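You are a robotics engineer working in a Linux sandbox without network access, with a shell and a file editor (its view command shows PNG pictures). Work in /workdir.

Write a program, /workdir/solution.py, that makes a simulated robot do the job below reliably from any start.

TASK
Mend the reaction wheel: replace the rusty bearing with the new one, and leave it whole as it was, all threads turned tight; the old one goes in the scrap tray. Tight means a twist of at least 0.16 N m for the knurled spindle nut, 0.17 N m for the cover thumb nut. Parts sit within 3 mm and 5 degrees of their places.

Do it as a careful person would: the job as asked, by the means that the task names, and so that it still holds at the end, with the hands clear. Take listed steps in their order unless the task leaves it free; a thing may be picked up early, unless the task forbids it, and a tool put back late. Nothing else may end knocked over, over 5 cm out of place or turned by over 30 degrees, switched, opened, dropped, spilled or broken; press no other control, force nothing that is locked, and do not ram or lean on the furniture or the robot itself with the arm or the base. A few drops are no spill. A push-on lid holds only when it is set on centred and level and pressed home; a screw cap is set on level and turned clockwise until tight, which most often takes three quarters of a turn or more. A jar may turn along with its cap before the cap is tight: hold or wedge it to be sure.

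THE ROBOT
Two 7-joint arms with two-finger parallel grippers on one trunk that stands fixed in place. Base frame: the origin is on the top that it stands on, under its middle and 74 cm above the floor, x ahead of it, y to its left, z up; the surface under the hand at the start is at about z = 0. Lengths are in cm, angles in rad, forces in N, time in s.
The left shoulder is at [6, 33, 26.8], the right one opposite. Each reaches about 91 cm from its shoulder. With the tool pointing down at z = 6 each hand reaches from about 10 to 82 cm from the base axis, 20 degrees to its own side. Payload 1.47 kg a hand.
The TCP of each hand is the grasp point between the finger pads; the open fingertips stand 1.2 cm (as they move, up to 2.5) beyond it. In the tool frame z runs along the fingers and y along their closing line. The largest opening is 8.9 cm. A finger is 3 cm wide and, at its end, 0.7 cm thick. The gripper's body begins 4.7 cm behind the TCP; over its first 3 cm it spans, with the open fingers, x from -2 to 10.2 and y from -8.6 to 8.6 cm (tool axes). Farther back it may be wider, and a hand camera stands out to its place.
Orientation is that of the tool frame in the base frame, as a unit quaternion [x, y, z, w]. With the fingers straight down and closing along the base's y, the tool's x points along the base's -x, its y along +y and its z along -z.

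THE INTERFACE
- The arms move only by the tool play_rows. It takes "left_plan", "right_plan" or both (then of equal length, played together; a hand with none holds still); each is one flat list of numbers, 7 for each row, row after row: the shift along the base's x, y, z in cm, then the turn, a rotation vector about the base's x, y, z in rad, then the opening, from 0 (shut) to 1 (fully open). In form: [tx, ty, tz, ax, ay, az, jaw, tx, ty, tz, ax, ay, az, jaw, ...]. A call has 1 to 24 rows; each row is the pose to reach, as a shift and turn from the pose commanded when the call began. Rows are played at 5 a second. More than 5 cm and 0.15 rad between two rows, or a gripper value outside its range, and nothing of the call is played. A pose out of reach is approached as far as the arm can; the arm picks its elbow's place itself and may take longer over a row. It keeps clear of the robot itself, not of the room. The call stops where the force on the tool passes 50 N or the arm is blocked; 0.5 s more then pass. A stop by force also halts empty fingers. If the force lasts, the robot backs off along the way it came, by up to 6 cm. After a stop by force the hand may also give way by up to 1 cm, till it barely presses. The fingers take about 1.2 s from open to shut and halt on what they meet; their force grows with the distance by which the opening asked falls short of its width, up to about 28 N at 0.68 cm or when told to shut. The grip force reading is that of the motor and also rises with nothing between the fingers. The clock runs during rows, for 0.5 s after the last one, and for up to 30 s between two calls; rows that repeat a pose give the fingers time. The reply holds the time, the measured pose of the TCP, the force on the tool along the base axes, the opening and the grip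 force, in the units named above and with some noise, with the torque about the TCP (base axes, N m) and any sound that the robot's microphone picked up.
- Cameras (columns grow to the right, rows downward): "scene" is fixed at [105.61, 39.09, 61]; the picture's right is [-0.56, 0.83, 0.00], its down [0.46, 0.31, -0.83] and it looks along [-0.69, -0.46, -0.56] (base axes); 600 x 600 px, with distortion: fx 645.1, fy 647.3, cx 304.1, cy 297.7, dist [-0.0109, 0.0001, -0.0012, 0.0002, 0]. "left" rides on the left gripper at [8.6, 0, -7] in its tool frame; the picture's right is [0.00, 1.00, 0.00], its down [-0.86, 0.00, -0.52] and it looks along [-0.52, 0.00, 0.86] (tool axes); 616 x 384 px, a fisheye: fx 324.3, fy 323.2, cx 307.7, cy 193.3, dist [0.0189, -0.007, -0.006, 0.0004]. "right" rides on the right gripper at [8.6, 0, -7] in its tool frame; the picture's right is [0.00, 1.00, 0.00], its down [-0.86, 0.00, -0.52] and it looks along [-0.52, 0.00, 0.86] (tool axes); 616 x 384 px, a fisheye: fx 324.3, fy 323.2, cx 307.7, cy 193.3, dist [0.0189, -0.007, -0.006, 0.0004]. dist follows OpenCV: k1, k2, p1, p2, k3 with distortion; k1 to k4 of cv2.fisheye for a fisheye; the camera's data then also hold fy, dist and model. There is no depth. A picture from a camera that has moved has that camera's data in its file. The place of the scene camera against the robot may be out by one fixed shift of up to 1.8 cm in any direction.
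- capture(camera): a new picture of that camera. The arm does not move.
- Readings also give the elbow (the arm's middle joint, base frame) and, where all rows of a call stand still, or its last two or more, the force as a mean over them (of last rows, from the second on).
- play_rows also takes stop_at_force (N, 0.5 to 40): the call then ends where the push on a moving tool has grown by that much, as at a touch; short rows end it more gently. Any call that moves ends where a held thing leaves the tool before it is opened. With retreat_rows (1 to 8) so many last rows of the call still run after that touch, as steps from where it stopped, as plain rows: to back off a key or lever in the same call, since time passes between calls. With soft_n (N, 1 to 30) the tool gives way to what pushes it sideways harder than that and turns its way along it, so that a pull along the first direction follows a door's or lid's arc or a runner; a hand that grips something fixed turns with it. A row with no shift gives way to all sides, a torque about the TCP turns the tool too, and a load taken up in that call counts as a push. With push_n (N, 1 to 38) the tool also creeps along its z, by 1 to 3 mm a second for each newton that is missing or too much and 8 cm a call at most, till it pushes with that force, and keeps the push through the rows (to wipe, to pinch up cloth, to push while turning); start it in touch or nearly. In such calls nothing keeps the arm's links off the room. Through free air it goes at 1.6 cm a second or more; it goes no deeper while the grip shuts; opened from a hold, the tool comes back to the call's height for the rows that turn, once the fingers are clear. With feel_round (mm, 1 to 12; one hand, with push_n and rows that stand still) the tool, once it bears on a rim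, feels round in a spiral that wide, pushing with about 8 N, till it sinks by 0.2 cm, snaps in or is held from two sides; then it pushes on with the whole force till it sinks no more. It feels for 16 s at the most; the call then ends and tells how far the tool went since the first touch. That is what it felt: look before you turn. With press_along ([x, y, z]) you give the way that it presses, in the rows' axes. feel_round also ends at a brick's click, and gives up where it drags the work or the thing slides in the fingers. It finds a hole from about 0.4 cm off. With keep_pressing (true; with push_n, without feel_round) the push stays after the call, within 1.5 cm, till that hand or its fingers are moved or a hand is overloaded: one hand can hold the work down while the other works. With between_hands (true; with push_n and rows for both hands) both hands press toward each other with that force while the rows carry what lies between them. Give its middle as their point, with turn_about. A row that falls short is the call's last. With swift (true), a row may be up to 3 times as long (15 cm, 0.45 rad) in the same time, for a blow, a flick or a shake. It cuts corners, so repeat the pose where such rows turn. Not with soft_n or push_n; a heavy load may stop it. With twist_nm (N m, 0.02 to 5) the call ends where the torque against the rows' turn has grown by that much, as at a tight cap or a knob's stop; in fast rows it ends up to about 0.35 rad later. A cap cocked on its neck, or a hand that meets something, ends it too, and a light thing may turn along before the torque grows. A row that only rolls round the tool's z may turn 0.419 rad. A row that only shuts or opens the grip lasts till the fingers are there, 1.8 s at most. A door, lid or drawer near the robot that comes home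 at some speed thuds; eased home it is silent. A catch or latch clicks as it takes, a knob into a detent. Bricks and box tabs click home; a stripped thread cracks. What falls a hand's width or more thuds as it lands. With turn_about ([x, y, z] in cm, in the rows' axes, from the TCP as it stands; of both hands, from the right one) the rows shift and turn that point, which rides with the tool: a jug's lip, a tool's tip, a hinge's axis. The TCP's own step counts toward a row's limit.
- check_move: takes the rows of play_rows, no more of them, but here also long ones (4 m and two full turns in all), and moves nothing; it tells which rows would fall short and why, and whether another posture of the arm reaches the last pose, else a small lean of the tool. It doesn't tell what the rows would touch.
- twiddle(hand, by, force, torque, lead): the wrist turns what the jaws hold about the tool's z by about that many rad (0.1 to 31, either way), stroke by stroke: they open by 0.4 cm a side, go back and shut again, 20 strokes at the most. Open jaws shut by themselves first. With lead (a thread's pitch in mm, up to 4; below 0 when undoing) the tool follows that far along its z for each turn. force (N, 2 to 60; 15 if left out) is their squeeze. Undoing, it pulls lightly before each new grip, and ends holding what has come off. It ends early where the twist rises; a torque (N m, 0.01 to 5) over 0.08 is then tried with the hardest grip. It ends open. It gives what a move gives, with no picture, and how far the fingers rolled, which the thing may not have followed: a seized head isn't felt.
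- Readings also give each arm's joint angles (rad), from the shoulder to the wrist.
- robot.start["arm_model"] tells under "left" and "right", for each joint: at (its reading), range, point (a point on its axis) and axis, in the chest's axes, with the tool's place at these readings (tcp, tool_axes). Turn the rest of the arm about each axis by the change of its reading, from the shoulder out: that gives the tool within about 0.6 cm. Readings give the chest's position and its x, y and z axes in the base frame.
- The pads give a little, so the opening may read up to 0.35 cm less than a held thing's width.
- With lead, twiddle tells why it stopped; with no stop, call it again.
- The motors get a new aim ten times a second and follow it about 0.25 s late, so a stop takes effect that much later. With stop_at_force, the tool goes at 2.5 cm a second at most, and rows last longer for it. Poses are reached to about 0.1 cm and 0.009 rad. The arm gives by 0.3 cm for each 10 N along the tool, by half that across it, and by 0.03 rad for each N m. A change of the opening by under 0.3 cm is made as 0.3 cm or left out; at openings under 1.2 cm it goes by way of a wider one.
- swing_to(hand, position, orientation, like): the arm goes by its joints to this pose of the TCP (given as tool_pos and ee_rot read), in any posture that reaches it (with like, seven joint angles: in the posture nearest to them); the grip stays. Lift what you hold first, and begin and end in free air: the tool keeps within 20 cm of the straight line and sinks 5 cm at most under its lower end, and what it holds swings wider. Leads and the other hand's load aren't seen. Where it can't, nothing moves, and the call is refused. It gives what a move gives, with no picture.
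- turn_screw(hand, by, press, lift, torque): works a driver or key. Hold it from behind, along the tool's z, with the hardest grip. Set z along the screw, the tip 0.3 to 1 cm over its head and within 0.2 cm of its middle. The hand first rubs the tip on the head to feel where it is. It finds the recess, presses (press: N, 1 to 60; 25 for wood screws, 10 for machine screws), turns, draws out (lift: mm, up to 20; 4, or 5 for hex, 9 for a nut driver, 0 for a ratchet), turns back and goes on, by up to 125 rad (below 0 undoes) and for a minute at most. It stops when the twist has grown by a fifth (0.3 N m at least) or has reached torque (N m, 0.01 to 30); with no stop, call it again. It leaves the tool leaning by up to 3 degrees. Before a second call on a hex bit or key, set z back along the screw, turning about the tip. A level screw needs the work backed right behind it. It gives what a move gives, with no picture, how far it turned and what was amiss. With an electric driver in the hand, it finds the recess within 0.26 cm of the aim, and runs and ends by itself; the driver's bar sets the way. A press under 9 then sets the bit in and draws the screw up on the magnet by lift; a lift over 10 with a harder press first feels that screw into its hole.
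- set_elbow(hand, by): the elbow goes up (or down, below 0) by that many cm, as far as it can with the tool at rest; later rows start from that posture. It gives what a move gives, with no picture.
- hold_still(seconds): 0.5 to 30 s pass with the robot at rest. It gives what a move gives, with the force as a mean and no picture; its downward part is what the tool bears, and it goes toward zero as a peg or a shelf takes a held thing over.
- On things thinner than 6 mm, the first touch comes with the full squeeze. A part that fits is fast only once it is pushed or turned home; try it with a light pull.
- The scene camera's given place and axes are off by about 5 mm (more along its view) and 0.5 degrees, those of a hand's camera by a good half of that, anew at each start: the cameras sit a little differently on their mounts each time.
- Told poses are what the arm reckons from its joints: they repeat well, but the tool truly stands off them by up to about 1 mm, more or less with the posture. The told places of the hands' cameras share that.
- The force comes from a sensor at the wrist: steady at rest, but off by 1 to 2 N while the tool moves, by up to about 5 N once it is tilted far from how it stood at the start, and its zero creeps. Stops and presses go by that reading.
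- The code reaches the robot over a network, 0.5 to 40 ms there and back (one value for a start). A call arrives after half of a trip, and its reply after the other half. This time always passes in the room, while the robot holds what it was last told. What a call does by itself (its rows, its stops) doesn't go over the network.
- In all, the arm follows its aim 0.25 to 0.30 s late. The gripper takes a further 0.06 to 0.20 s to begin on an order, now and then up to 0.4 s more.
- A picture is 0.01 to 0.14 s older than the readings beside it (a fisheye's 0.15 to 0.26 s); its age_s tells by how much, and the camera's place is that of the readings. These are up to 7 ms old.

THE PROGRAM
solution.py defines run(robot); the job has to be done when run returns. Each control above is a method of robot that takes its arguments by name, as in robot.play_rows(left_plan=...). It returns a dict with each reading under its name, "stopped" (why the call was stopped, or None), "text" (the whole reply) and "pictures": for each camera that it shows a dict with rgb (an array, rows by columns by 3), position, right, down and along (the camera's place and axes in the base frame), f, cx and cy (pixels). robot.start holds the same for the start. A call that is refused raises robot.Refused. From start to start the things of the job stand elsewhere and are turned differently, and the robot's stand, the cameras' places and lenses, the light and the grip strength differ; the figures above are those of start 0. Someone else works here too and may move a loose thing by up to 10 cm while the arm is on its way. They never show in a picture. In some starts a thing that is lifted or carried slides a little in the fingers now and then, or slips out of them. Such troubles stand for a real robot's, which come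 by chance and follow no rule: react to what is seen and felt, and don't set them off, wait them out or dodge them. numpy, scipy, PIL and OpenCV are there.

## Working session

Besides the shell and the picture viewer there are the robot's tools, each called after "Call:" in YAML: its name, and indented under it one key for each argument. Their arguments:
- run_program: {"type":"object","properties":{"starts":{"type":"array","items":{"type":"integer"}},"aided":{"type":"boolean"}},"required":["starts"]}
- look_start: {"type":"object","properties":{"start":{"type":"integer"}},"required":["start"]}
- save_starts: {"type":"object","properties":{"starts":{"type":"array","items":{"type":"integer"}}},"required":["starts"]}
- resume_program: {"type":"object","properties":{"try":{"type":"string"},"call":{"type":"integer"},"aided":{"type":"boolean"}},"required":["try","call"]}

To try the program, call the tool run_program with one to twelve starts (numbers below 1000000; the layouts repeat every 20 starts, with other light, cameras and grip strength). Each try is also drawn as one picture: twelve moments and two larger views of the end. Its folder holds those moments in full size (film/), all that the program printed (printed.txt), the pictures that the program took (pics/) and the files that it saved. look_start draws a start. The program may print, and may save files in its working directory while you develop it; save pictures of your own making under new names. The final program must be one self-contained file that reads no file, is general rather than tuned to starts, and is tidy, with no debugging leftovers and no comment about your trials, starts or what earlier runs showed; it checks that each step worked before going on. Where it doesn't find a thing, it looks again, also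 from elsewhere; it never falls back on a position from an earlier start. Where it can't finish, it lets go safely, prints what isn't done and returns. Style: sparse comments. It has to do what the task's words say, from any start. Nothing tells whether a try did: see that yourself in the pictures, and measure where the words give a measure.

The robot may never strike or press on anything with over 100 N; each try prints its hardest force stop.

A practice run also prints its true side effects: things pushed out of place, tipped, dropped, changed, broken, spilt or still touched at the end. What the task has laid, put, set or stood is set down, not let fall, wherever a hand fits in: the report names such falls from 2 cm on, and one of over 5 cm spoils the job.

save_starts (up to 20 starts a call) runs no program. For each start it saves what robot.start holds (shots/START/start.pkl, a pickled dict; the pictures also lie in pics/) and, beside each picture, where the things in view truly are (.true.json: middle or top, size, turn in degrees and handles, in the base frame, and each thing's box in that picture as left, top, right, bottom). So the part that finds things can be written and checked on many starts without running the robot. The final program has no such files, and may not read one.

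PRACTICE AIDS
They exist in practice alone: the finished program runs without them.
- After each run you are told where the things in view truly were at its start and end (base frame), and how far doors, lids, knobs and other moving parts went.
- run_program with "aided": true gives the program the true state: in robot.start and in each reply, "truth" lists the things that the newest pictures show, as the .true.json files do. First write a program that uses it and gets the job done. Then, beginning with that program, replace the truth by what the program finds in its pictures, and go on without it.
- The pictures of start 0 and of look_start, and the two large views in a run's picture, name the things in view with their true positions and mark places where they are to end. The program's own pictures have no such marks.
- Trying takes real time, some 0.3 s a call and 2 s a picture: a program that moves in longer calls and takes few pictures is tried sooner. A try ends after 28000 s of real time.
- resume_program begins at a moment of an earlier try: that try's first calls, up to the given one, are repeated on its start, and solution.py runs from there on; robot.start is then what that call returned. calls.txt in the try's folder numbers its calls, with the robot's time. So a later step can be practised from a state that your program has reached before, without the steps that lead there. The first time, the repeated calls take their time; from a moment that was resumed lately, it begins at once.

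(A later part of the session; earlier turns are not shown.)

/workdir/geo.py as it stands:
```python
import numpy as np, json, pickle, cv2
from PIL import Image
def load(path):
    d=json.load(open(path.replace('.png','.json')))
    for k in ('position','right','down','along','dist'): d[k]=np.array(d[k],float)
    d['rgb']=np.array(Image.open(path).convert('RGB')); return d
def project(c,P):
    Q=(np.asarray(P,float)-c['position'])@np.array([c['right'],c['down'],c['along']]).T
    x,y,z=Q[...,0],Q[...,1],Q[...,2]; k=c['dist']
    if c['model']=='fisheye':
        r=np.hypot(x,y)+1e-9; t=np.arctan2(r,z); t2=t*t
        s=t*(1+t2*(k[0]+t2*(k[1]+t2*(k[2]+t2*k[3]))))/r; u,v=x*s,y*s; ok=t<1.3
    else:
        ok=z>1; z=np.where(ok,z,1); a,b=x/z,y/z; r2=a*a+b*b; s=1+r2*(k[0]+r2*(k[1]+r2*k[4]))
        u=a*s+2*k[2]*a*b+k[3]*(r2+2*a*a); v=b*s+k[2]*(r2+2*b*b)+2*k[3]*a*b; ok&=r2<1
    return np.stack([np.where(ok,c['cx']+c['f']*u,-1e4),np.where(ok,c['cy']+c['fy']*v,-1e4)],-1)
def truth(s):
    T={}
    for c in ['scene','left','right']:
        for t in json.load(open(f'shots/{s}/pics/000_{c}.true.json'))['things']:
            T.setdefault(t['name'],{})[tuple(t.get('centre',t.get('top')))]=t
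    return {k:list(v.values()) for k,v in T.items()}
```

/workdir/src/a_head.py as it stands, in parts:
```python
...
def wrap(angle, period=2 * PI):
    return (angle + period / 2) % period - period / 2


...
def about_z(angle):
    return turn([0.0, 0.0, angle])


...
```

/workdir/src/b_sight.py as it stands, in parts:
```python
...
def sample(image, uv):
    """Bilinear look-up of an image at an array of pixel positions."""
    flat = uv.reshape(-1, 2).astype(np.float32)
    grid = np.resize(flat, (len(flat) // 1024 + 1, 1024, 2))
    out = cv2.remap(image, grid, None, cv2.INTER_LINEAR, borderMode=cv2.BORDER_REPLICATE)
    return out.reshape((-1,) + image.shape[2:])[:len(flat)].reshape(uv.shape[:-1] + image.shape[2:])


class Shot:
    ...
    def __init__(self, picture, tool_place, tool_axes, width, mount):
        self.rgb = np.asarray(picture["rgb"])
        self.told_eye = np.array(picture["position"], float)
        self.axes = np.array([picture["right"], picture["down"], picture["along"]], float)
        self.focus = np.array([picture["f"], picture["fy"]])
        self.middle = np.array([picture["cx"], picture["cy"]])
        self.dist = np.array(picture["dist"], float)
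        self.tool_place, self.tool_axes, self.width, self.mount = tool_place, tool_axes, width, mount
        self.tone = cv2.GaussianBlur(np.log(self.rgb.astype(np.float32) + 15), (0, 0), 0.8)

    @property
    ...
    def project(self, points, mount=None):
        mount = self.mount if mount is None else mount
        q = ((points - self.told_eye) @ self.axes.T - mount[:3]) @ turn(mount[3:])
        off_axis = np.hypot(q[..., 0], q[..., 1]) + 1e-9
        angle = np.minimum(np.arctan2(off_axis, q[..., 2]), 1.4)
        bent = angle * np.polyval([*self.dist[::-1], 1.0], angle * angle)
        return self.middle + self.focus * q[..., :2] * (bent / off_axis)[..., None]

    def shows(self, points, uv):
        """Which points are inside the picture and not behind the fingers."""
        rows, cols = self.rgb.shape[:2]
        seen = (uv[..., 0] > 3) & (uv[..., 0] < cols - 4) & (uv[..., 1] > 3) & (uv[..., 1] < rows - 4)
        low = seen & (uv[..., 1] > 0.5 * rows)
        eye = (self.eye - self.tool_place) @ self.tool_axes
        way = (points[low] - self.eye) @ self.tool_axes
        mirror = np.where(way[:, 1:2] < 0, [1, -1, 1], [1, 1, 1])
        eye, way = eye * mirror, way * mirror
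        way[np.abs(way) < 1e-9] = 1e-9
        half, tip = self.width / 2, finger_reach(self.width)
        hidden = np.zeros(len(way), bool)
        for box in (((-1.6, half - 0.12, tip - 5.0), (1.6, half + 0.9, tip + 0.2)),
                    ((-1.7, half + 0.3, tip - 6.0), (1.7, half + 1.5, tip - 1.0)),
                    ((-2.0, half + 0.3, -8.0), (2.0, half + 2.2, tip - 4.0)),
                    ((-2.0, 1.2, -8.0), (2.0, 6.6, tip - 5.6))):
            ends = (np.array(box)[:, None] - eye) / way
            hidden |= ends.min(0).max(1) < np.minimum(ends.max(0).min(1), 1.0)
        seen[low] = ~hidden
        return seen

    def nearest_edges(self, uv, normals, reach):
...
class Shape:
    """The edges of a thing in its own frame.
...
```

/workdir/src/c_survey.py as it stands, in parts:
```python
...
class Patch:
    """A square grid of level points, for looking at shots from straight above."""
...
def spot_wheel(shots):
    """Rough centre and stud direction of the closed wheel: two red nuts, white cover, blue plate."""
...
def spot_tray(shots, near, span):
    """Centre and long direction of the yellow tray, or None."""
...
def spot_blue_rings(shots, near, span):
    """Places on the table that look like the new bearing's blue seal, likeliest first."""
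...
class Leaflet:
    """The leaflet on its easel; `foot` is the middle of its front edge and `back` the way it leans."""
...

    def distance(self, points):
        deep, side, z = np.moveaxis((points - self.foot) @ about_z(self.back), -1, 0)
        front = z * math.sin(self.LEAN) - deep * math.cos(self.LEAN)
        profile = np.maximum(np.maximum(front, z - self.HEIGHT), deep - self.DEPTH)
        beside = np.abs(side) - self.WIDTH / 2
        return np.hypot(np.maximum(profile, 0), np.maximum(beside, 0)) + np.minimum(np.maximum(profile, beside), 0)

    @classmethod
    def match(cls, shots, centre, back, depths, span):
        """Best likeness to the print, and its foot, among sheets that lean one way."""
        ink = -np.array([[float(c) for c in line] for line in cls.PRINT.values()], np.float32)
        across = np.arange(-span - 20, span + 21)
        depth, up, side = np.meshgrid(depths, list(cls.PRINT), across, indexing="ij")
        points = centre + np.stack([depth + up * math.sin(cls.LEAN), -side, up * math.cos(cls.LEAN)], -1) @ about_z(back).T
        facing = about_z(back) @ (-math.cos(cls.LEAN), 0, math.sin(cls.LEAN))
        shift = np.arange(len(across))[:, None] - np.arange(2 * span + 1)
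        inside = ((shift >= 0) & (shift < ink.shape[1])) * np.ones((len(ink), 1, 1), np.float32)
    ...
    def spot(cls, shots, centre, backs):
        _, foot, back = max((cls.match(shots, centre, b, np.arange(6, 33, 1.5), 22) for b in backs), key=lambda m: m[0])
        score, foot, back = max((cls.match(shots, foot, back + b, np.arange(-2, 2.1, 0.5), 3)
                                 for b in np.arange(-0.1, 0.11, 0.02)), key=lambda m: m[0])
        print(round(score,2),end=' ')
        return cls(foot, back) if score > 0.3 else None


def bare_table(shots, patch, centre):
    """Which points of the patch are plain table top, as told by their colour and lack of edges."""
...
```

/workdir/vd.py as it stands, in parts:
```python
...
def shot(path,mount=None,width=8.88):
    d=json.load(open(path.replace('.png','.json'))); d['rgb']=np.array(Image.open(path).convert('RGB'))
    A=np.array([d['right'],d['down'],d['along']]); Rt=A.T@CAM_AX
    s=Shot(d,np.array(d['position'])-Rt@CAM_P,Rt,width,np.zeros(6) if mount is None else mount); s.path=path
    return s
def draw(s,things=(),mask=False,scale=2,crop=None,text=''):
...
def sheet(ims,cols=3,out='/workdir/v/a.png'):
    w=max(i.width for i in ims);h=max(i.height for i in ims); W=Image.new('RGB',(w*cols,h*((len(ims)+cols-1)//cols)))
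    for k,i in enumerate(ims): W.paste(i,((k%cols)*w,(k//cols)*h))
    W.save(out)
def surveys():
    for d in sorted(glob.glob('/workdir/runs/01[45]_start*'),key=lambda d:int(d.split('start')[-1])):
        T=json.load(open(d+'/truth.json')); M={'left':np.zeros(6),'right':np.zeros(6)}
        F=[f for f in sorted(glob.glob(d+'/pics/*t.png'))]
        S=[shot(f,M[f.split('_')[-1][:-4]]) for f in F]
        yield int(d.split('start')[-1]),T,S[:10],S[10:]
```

View /workdir/v/a.png

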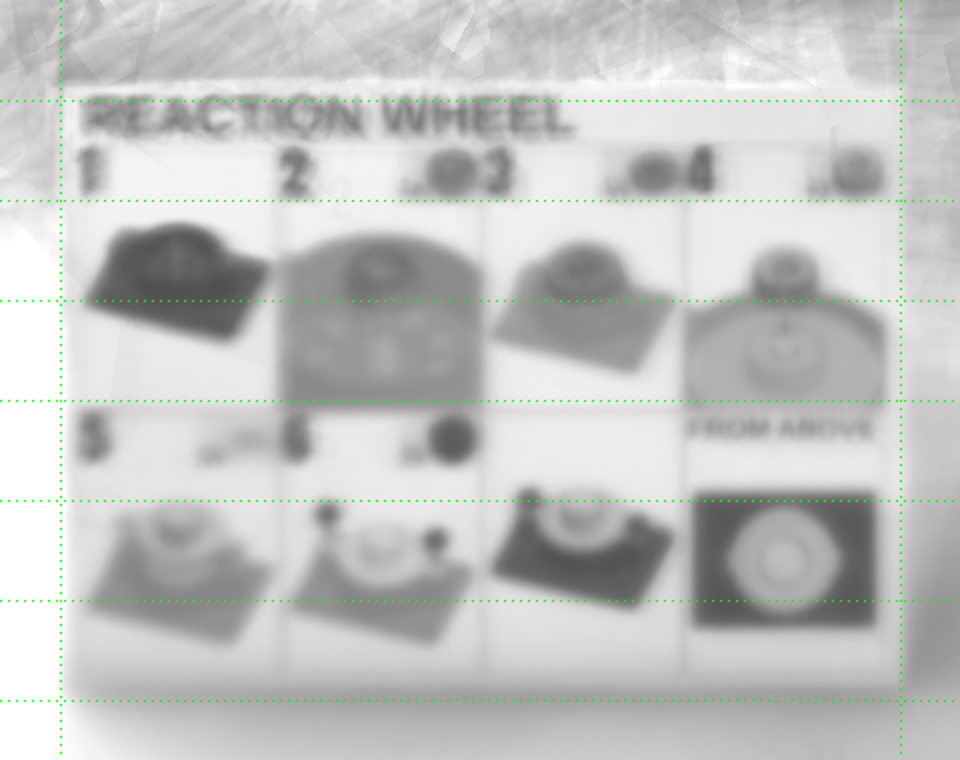

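```bash
cd /workdir; python3 - <<'E'
s=open('src/c_survey.py').read()
s=s.replace('''    @classmethod
    def match(''','''    def hides(self, eye, points):
        """Which points are seen only through the sheet or lie on the easel's foot."""
        frame = about_z(self.back)
        eye, points = (eye - self.foot) @ frame, (points - self.foot) @ frame
        facing = np.array([-math.cos(self.LEAN), 0, math.sin(self.LEAN)])
        share = (eye @ facing) / ((eye - points) @ facing + 1e-9)
        hit = eye + (points - eye) * share[..., None]
        through = (share > 0) & (share < 1) & (np.abs(hit[..., 1]) < self.WIDTH / 2) & (hit[..., 2] < self.HEIGHT)
        return through | ((np.abs(points[..., 1]) < self.WIDTH / 2) & (np.abs(points[..., 0] - self.DEPTH / 2) < self.DEPTH / 2))

    @classmethod
    def match(''')
open('src/c_survey.py','w').write(s)
s=open('src/b_sight.py').read()
s=s.replace('''        seen[low] = ~hidden
        return seen
''','''        seen[low] = ~hidden
        return seen & ~self.screen.hides(self.eye, points) if self.screen else seen
''').replace('''self.width, self.mount = tool_place, tool_axes, width, mount
''','''self.width, self.mount = tool_place, tool_axes, width, mount
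        self.screen = None
''').replace("are inside the picture and not behind the fingers.","are inside the picture and not behind the fingers or the leaflet.")
open('src/b_sight.py','w').write(s)
s=open('vd.py').read()
s=s.replace("M={'left'","""T.setdefault('scrap tray',[dict(centre=[*T['scrap'][0]['top'][:2],1.3],yaw=T['scrap'][0]['yaw'])] if 'scrap' in T else [dict(centre=[76,-8.7,1.3],yaw=0)]); M={'left'""")
open('vd.py','w').write(s)
E
cat > t6.py <<'E'
from vd import *
ims=[]
for n,T,far,near in surveys():
    t=time.time(); c=T['domed wheel cover'][0]; p=at(c['centre'],0)
    w=spot_wheel(far); print(n,'wheel',None if w is None else ((w[0]-p)[:2],round(math.degrees(wrap(w[1]-math.radians(c['yaw']),PI)),1)),end=' | '); t1=time.time()
    L=Leaflet.spot(far+near[:1],p,[w[1]+s*PI/2+d for s in (1,-1) for d in np.arange(-0.56,0.57,0.08)]); c=T['leaflet'][0]; y=math.radians(c['yaw'])+PI/2; t2=time.time()
    print(None if L is None else (((L.foot-(at(c['centre'],0)-9.9*ray(y)))@about_z(y))[:2].round(1),round(math.degrees(wrap(L.back-y)),1)),end=' | ')
    for s in far+near: s.screen=L
    r=spot_tray(far+near[:1],p,55); c=T['scrap tray'][0]; print('tray',None if r is None else ((r[0]-c['centre'])[:2].round(1),round(math.degrees(wrap(r[1]-math.radians(c['yaw']),PI)))),end=' | '); t3=time.time()
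    b=spot_blue_rings(far+near[:1],p,55); c=T['new bearing'][0]; print('b',[(round(gap(q,c['centre']),1),round(s,2)) for q,s in b[:3]]); t4=time.time()
    pt=Patch(p,50,0.4); B=bare_table(far+near[:1],pt,p)
    im=np.zeros(B.shape+(3,)); cnt=np.zeros(B.shape)+1e-6
    for s in far+near[:1]: 
        uv=s.project(pt.points(0.)); ok=s.shows(pt.points(0.),uv); im+=sample(s.rgb,uv)*ok[...,None]; cnt+=ok
    im=im/cnt[...,None]; im[~B]=im[~B]*0.6+[90,0,0]; ims.append(Image.fromarray(im.astype(np.uint8)[::-1]))
sheet(ims,6)
E
python3 t6.py | sed 's/array//g'
```

```text
0 wheel (([0.25, 0.05]), -2.1) | 0.59 (([-0.2, -0.2]), 0.9) | tray (([0.3, 0.2]), -1) | b [(0.4, 0.4), (19.2, 0.22), (6.2, 0.17)]
1 wheel (([-0.35,  0.15]), 0.0) | 0.69 (([-0.4, -0. ]), -1.1) | tray (([-0.2, -0. ]), 2) | b [(0.1, 0.68), (34.6, 0.32), (23.6, 0.3)]
2 wheel (([0.25, 0.2 ]), 0.0) | 0.64 (([ 0.4, -0.4]), 0.6) | tray (([-1.1,  0.6]), -1) | b [(0.4, 0.7), (26.1, 0.25), (11.6, 0.24)]
3 wheel (([-0.55,  0.25]), -2.1) | 0.63 (([-0.5, -0.3]), -0.1) | tray (([-0.3, -0.2]), -1) | b [(0.1, 0.69), (10.0, 0.26), (9.5, 0.25)]
4 wheel (([0.15, 0.15]), 0.0) | 0.61 (([0.3, 0.3]), -1.4) | tray (([0.2, 0.3]), -2) | b [(0.2, 0.63), (11.0, 0.33), (22.5, 0.24)]
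5 wheel (([-0.3,  0. ]), 0.0) | 0.69 (([ 0.2, -0.3]), -0.6) | tray (([ 0.1, -0. ]), 2) | b [(0.1, 0.52), (15.9, 0.35), (11.5, 0.29)]
6 wheel (([-0.1, -0.1]), 0.0) | 0.69 (([-0.2, -0.2]), -0.9) | tray (([-0.3,  0.6]), 0) | b [(0.2, 0.65), (15.8, 0.36), (29.6, 0.31)]
7 wheel (([0.3 , 0.25]), 0.0) | 0.37 Traceback (most recent call last):
  File "/workdir/t6.py", line 6, in <module>
    L=Leaflet.spot(far+near[:1],p,[w[1]+s*PI/2+d for s in (1,-1) for d in np.arange(-0.56,0.57,0.08)]); c=T['leaflet'][0]; y=math.radians(c['yaw'])+PI/2; t2=time.time()
                                                                                                          ~^^^^^^^^^^^
KeyError: 'leaflet'
```

View /workdir/v/a.png

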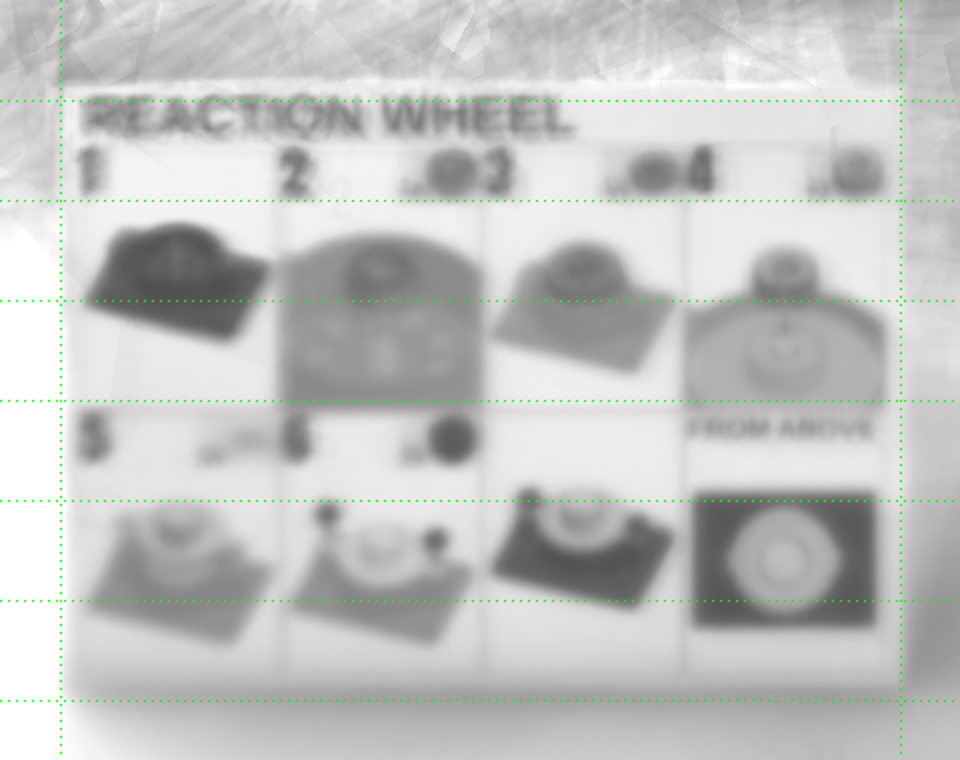

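```bash
cd /workdir; sed -i "s/; M={'left'/; T.setdefault('leaflet',[dict(centre=[-19.1,-4,13.3],yaw=90)]); M={'left'/" vd.py; python3 t6.py | sed 's/array//g' | tail -11
```

```text
7 wheel (([0.3 , 0.25]), 0.0) | 0.37 (([-0.4,  1.7]), -8.0) | tray (([ 0.1, -0. ]), 0) | b [(0.2, 0.68), (16.4, 0.28), (7.6, 0.17)]
8 wheel (([0.25, 0.3 ]), 0.0) | 0.66 (([-0.1, -0. ]), 0.0) | tray (([0.3, 0.2]), -1) | b [(0.3, 0.72), (26.7, 0.25), (24.6, 0.2)]
9 wheel (([ 0.25, -0.2 ]), 0.0) | 0.65 (([ 0.3, -0.2]), -0.4) | tray (([ 0.4, -0. ]), 0) | b [(0.4, 0.57), (24.5, 0.24), (23.0, 0.23)]
10 wheel (([0.2, 0. ]), 0.0) | 0.69 (([0. , 0.2]), -1.0) | tray (([-0.2,  0.3]), -2) | b [(0.2, 0.71), (25.5, 0.35), (37.2, 0.27)]
11 wheel (([ 0.15, -0.1 ]), 1.5) | 0.63 (([-0.1, -0.1]), 0.9) | tray (([ 0.3, -0.3]), 1) | b [(0.3, 0.63), (5.3, 0.35), (19.1, 0.29)]
13 wheel (([-0.5 ,  0.15]), -1.5) | 0.66 (([-0.7, -0.2]), -0.8) | tray (([-0.4,  0.2]), 0) | b [(0.1, 0.44), (8.6, 0.29), (4.7, 0.26)]
14 wheel (([-0.25, -0.2 ]), 0.0) | 0.65 (([0., 0.]), 0.3) | tray (([ 0.1, -0.2]), 2) | b [(0.5, 0.57), (24.9, 0.26), (22.9, 0.25)]
15 wheel (([ 0.25, -0.2 ]), 0.0) | 0.68 (([0.2, 0.1]), 0.0) | tray (([-0.1, -0.2]), 0) | b [(0.2, 0.78), (15.5, 0.22), (22.5, 0.21)]
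16 wheel (([-0.1 ,  0.15]), -1.5) | 0.67 (([-0.1,  0.3]), -0.7) | tray (([-0.2, -0.1]), 1) | b [(0.2, 0.66), (14.8, 0.32), (28.5, 0.29)]
17 wheel (([0.15, 0.15]), 0.0) | 0.68 (([ 0.1, -0.3]), 0.3) | tray (([ 0.7, -0. ]), 0) | b [(0.3, 0.67), (17.5, 0.31), (8.3, 0.29)]
18 wheel (([0.25, 0.3 ]), 0.0) | 0.63 (([-0.3,  0.5]), 0.3) | tray (([ 0.4, -0. ]), -2) | b [(0.2, 0.48), (22.1, 0.27), (21.2, 0.25)]
```

View /workdir/v/a.png

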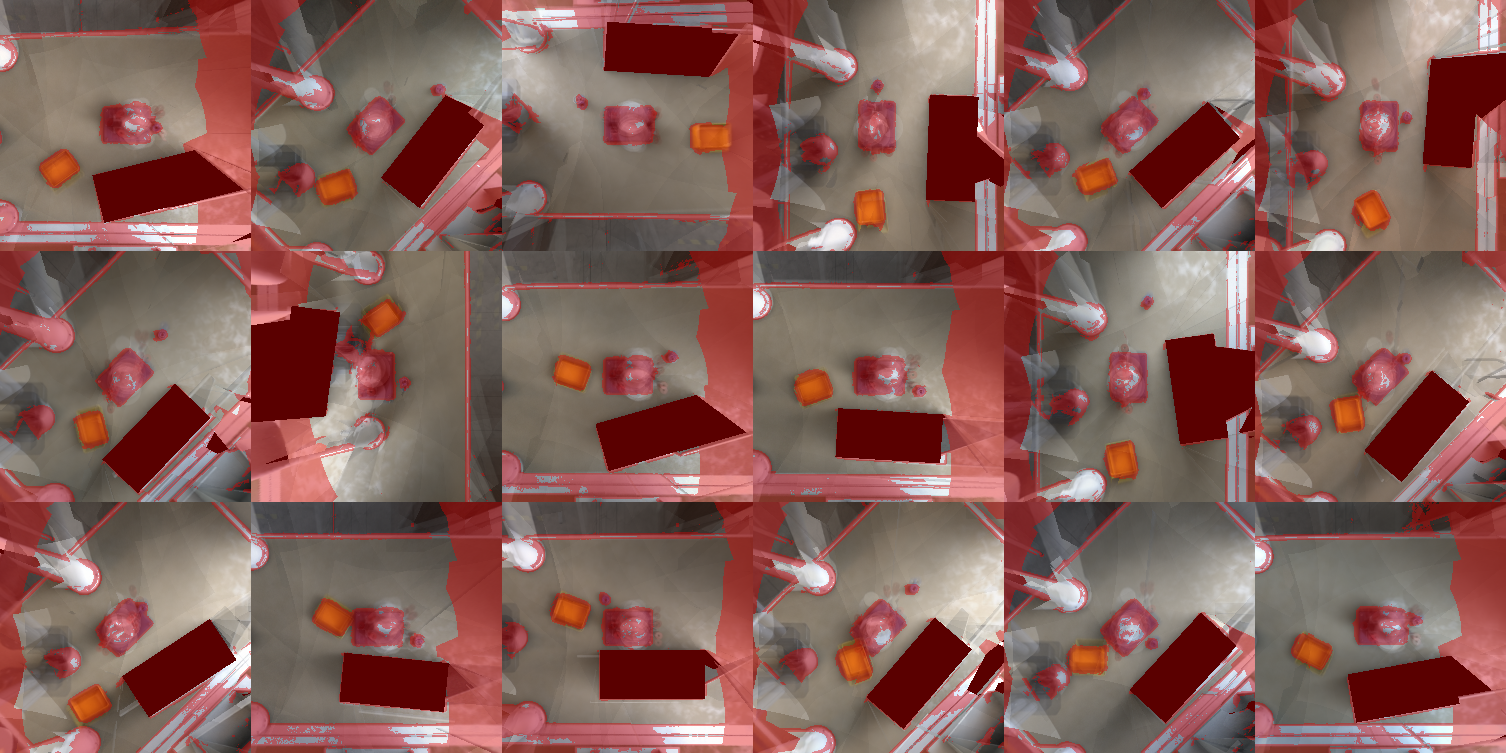

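```bash
cd /workdir; cat > t7.py <<'E'
from vd import *
import re
def P12(n): return glob.glob(f'runs/0[01][0-9]_start12/pics/{n:03d}_left.png')[-1]
M=np.zeros(6)
c=[(8.97,6.5),(-8.97,6.5),(-8.97,-6.5),(8.97,-6.5)]
B=Shape(solids=[(0,0,5.35,0,5.2)]+[(s*x,0,1.3,0,5.2) for s in(1,-1) for x in (5.8,6.9)],circles=[(s*8.2,t*5.7,0.21,1.05) for s in(1,-1) for t in (1,-1)]+[(0,0,5.4,5.2),(0,0,5.0,5.2)],lines=[((*c[i],0.95),(*c[i-1],0.95)) for i in range(4)])
S=[shot(P12(n),M,w) for n,w in ((171,6.2),(173,6.2),(179,2.8),(248,2.8),(304,5),(307,3.2),(314,3.2),(296,5))]
f=Fit(S,B,[45.5,3.7,0],np.eye(3),[1,1,0.01,0,0,0.1]+[0.3]*3+[0.006]*3,(12,9,6,4,3,2,1.5)); M[:]=f.mount
if __name__=='__main__':
    print(f.place,f.yaw,M,f.support)
    sheet([draw(s,[(B,f.place,f.axes)],crop=600) for s in S[:6]],3)
E
python3 t7.py; grep -h -A0 "^    " runs/0{06,07,08,09,10,11}_start12/printed.txt | cut -c1-70 | uniq | head -70
```

```text
[45.424  3.636 -0.   ] 0.013105717421081268 [ 0.348 -0.328 -0.454 -0.012  0.003 -0.004] 0.3624494969844818
     domed wheel cover [45.5, 3.7, 6.9] [15.8, 10.8, 3.3] -180.0 0 
     cover thumb nut [43.8, 18.0, 1.0] [2.4, 2.4, 2.0] 26.0 0 
     cover thumb nut [38.1, 18.0, 1.0] [2.4, 2.4, 2.0] 14.0 0 
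--
     new bearing [61.8, 9.1, 0.7] [3.2, 3.2, 1.4] 6.0 0 
     brass flywheel [45.5, 3.7, 4.7] [9.0, 9.0, 3.1] -180.0 0 
     domed wheel cover [45.5, 3.7, 12.3] [15.8, 10.8, 3.3] -178.0 0 
     cover thumb nut [43.8, 18.0, 1.0] [2.4, 2.4, 2.0] 26.0 0 
     cover thumb nut [38.1, 18.0, 1.0] [2.4, 2.4, 2.0] 14.0 0 
     scrap [18.4, -8.5, 0.4] [11.4, 8.4] -159.0 None 
     leaflet [55.3, -16.4, 13.3] [42.0, 19.3, 26.5] 178.0 0 
     scrap tray [18.4, -8.5, 1.3] [12.0, 9.0, 2.5] -159.0 0 
--
     new bearing [61.8, 9.1, 0.7] [3.2, 3.2, 1.4] 6.0 0 
     brass flywheel [45.5, 3.7, 4.7] [9.0, 9.0, 3.1] -180.0 0 
     domed wheel cover [55.0, 22.0, 12.2] [15.8, 10.8, 3.3] -178.0 0 
     knurled spindle nut [45.5, 3.7, 7.0] [2.8, 2.8, 1.5] -180.0 0 
     cover thumb nut [43.8, 18.0, 1.0] [2.4, 2.4, 2.0] 26.0 0 
     cover thumb nut [38.1, 18.0, 1.0] [2.4, 2.4, 2.0] 14.0 0 
     scrap [18.4, -8.5, 0.4] [11.4, 8.4] -159.0 None 
     leaflet [55.3, -16.4, 13.3] [42.0, 19.3, 26.5] 178.0 0 
     scrap tray [18.4, -8.5, 1.3] [12.0, 9.0, 2.5] -159.0 0 
--
     domed wheel cover [55.0, 21.9, 1.7] [15.8, 10.8, 3.3] -178.0 0 
     cover thumb nut [43.8, 18.0, 1.0] [2.4, 2.4, 2.0] 26.0 0 
     cover thumb nut [38.1, 18.0, 1.0] [2.4, 2.4, 2.0] 14.0 0 
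--
     new bearing [61.8, 9.1, 0.7] [3.2, 3.2, 1.4] 6.0 0 
     brass flywheel [45.5, 3.7, 4.7] [9.0, 9.0, 3.1] -180.0 0 
     domed wheel cover [55.0, 21.9, 1.7] [15.8, 10.8, 3.3] -178.0 0 
     knurled spindle nut [45.5, 3.7, 7.0] [2.8, 2.8, 1.5] -180.0 0 
     cover thumb nut [43.8, 18.0, 1.0] [2.4, 2.4, 2.0] 26.0 0 
     cover thumb nut [38.1, 18.0, 1.0] [2.4, 2.4, 2.0] 14.0 0 
     scrap [18.4, -8.5, 0.4] [11.4, 8.4] -159.0 None 
     leaflet [55.3, -16.4, 13.3] [42.0, 19.3, 26.5] 178.0 0 
     scrap tray [18.4, -8.5, 1.3] [12.0, 9.0, 2.5] -159.0 0 
--
     knurled spindle nut [45.5, 3.7, 7.2] [2.8, 2.8, 1.5] -98.0 0 
--
     knurled spindle nut [45.5, 3.7, 7.4] [2.8, 2.8, 1.5] 1.0 0 
--
     knurled spindle nut [45.5, 3.7, 7.6] [2.8, 2.8, 1.5] 99.0 0 
--
     knurled spindle nut [45.5, 3.7, 7.8] [2.8, 2.8, 1.5] -161.0 0 
--
     knurled spindle nut [45.5, 3.7, 8.1] [2.8, 2.8, 1.5] -62.0 0 
--
     knurled spindle nut [45.4, 3.6, 12.1] [2.8, 2.8, 1.5] -62.0 0 
--
     knurled spindle nut [32.1, 17.9, 1.0] [2.8, 2.8, 1.5] 41.0 0 
--
     brass flywheel [45.5, 3.7, 4.7] [9.0, 9.0, 3.1] -180.0 0 
--
     brass flywheel [45.5, 3.7, 4.7] [9.0, 9.0, 3.1] -180.0 0 
--
     new bearing [61.8, 9.1, 0.7] [3.2, 3.2, 1.4] 6.0 0 
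     brass flywheel [45.5, 3.7, 4.7] [9.0, 9.0, 3.1] -180.0 0 
--
     new bearing [61.8, 9.1, 0.7] [3.2, 3.2, 1.4] 6.0 0 
     brass flywheel [45.5, 3.7, 4.7] [9.0, 9.0, 3.1] -180.0 0 
--
     brass flywheel [45.5, 3.7, 4.7] [9.0, 9.0, 3.1] -180.0 0 
--
     new bearing [61.8, 9.1, 0.7] [3.2, 3.2, 1.4] 6.0 0 
--
     brass flywheel [45.4, 3.8, 4.9] [9.0, 9.0, 3.1] -180.0 0 
--
     brass flywheel [45.4, 3.8, 5.3] [9.0, 9.0, 3.1] -180.0 0 
--
     brass flywheel [45.4, 3.8, 5.8] [9.0, 9.0, 3.1] -180.0 0 
```

View /workdir/v/a.png

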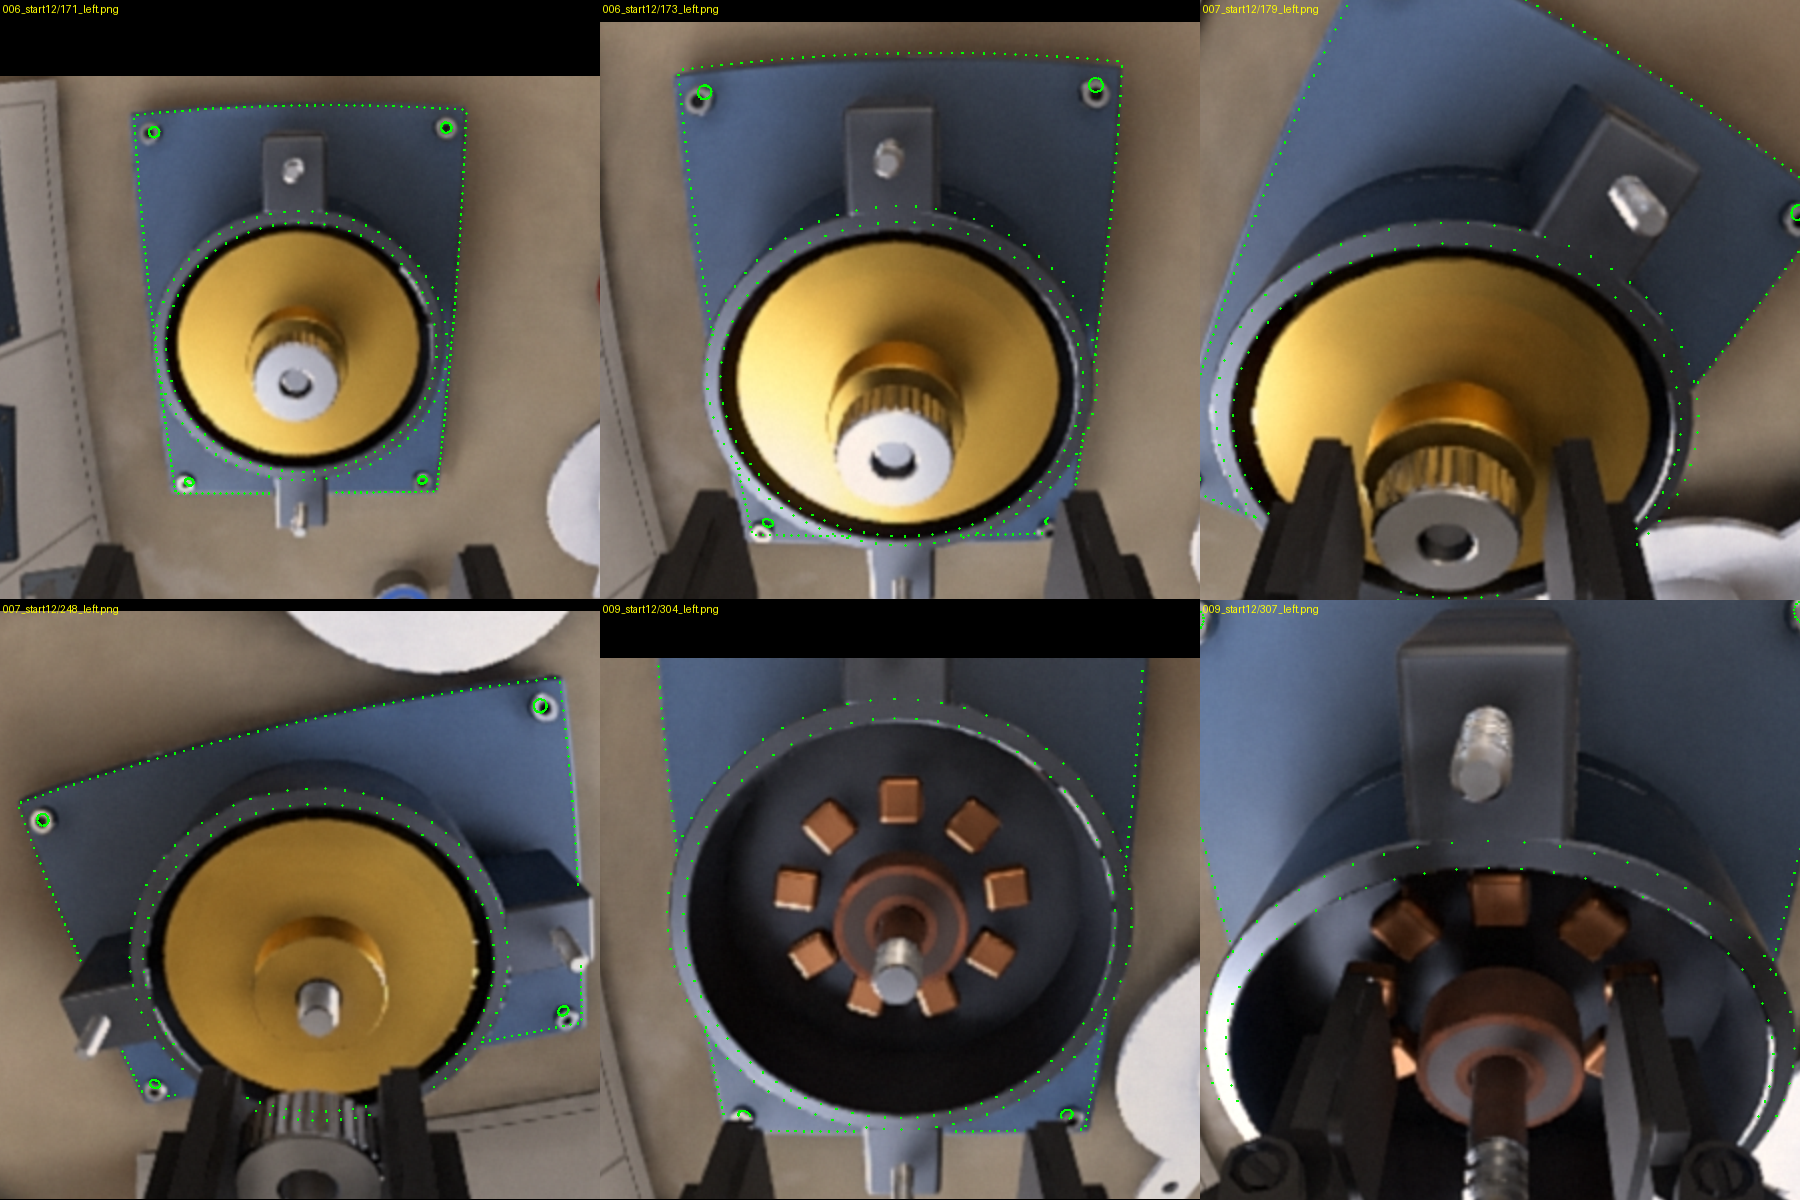

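```bash
cd /workdir; cat runs/0*/printed.txt | grep -o -i -E "(the held thing|it sank|the push|the twist|the torque|stopped|the force|blocked|out of reach|commanded)[^{]{0,160}" | sed 's/[0-9.]\+/N/g' | sort | uniq -c | sort -rn | head -30; grep -h "went since" runs/0*/printed.txt | cut -c1-420 | head -5; tail -5 runs/011_start12/calls.txt | cut -c1-200
```

```text
     15 stopped in row N (left hand): the torque grew by the amount asked; the 
     13 stopped in row N (left hand): the force on the tool changed by as much 
      8 stopped in row N (left hand): the force on the tool changed by as muc 
      3 the twist at the wrist rose to the torque asked for 
      3 stopped: the twist at the wrist rose to the torque asked for
      2 stopped in row N (left hand): it sank and bears again, or is held from two sides; the commanded pose is now the measured one
      2 stopped in row N (left hand): it sank and bears again, or is held from 
      2 out of reach, approached as far as the arm can': 'row N (row N: joint N at its end (N is at the shoulder); short by N cm and N rad)'} [N]
      1 stopped: it turns too hard, or the strokes slip, at about N N m
      1 stopped': None, 'text': 'left hand would fall short: row N (row N: the arm is stretched; short by N cm and N rad; no clear posture reaches the last pose from here
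      1 stopped', 'text', 'time_s', 'left_tool_pos', 'left_ee_rot', 'left_wrist_force', 'left_wrist_torque', 'left_grip_width', 'left_gripper_force', 'left_joint angles', 'lef
      1 stopped in row N (left hand): the torque grew by the amount asked; the commanded pose is now the measured one
      1 stopped in row N (left hand): the torque grew by the amount asked; th 
      1 stopped in row N (left hand): the held thing left the tool; the comman 
      1 stopped in row N (left hand): the force on the tool passed its limit at N N (the readings are from after the stop); the commanded pose is now the measured one 
      1 stopped in row N (left hand): the force on the tool changed by as much as was asked; the commanded pose now lies on the row's line, as far along as the tool got 
      1 stopped in row N (left hand): the force on the tool changed by as much as was asked; the commanded pose now lies on the row's line, as far along as the tool got
      1 stopped in row N (left hand)': 'the force on the tool passed its limit at N N (the readings are from after the stop); the commanded pose is now the measured one'} [N
      1 stopped in row N (left hand)': "the force on the tool changed by as much as was asked; the commanded pose now lies on the row's line, as far along as the tool got"} [N
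      1 out of reach' in o['text']: sNrep('rows',o,t); raise RuntimeError('reach')
rows 647.0 45.54 3.67 8.41 yaw 0.20 F -0.1 0.4 0.7 Tz -0.04 w 4.91 j7 -2.37 el 16 24 53 stopped in row 2 (left hand): it sank and bears again, or is held from {'the left tool went since the f': '[-0.05, -0.08, -1.71]'}
rows 808.9 52.41 3.78 9.06 yaw -2.29 F 0.5 -0.5 0.8 Tz -0.01 w 2.35 j7 1.30 el 19 22 51 stopped in row 2 (left hand): it sank and bears again, or is held from {'the left tool went since the f': '[-0.17, -0.01, -0.61]'}
581 808.9 s capture
582 811.5 s play_rows
583 812.6 s play_rows
584 812.7 s capture
585 813.5 s play_rows
```

```bash
cd /workdir; cat > t8.py <<'E'
from vd import *
import geo
ims=[]
L=[((0,0,0),(0,0,60))]
for f in ['shots/3/pics/000_scene.png','shots/7/pics/000_scene.png','shots/13/pics/000_scene.png','shots/17/pics/000_scene.png','shots/4/pics/000_scene.png','shots/10/pics/000_scene.png']:
    c=geo.load(f); im=Image.fromarray(c['rgb']); D=ImageDraw.Draw(im)
    for z in (0,5,10,20,30,40):
        P=np.array([(4.7*math.cos(a),4.7*math.sin(a),z) for a in np.arange(0,6.3,0.3)]) if z<=10 else np.array([(2.5*math.cos(a),2.5*math.sin(a),z) for a in np.arange(0,6.3,0.5)])
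        for u,v in geo.project(c,P): D.ellipse([u-1,v-1,u+.5,v+.5],fill=(0,255,0))
    ims.append(im)
sheet(ims,3)
E
python3 t8.py
```

```text
(no output)
```

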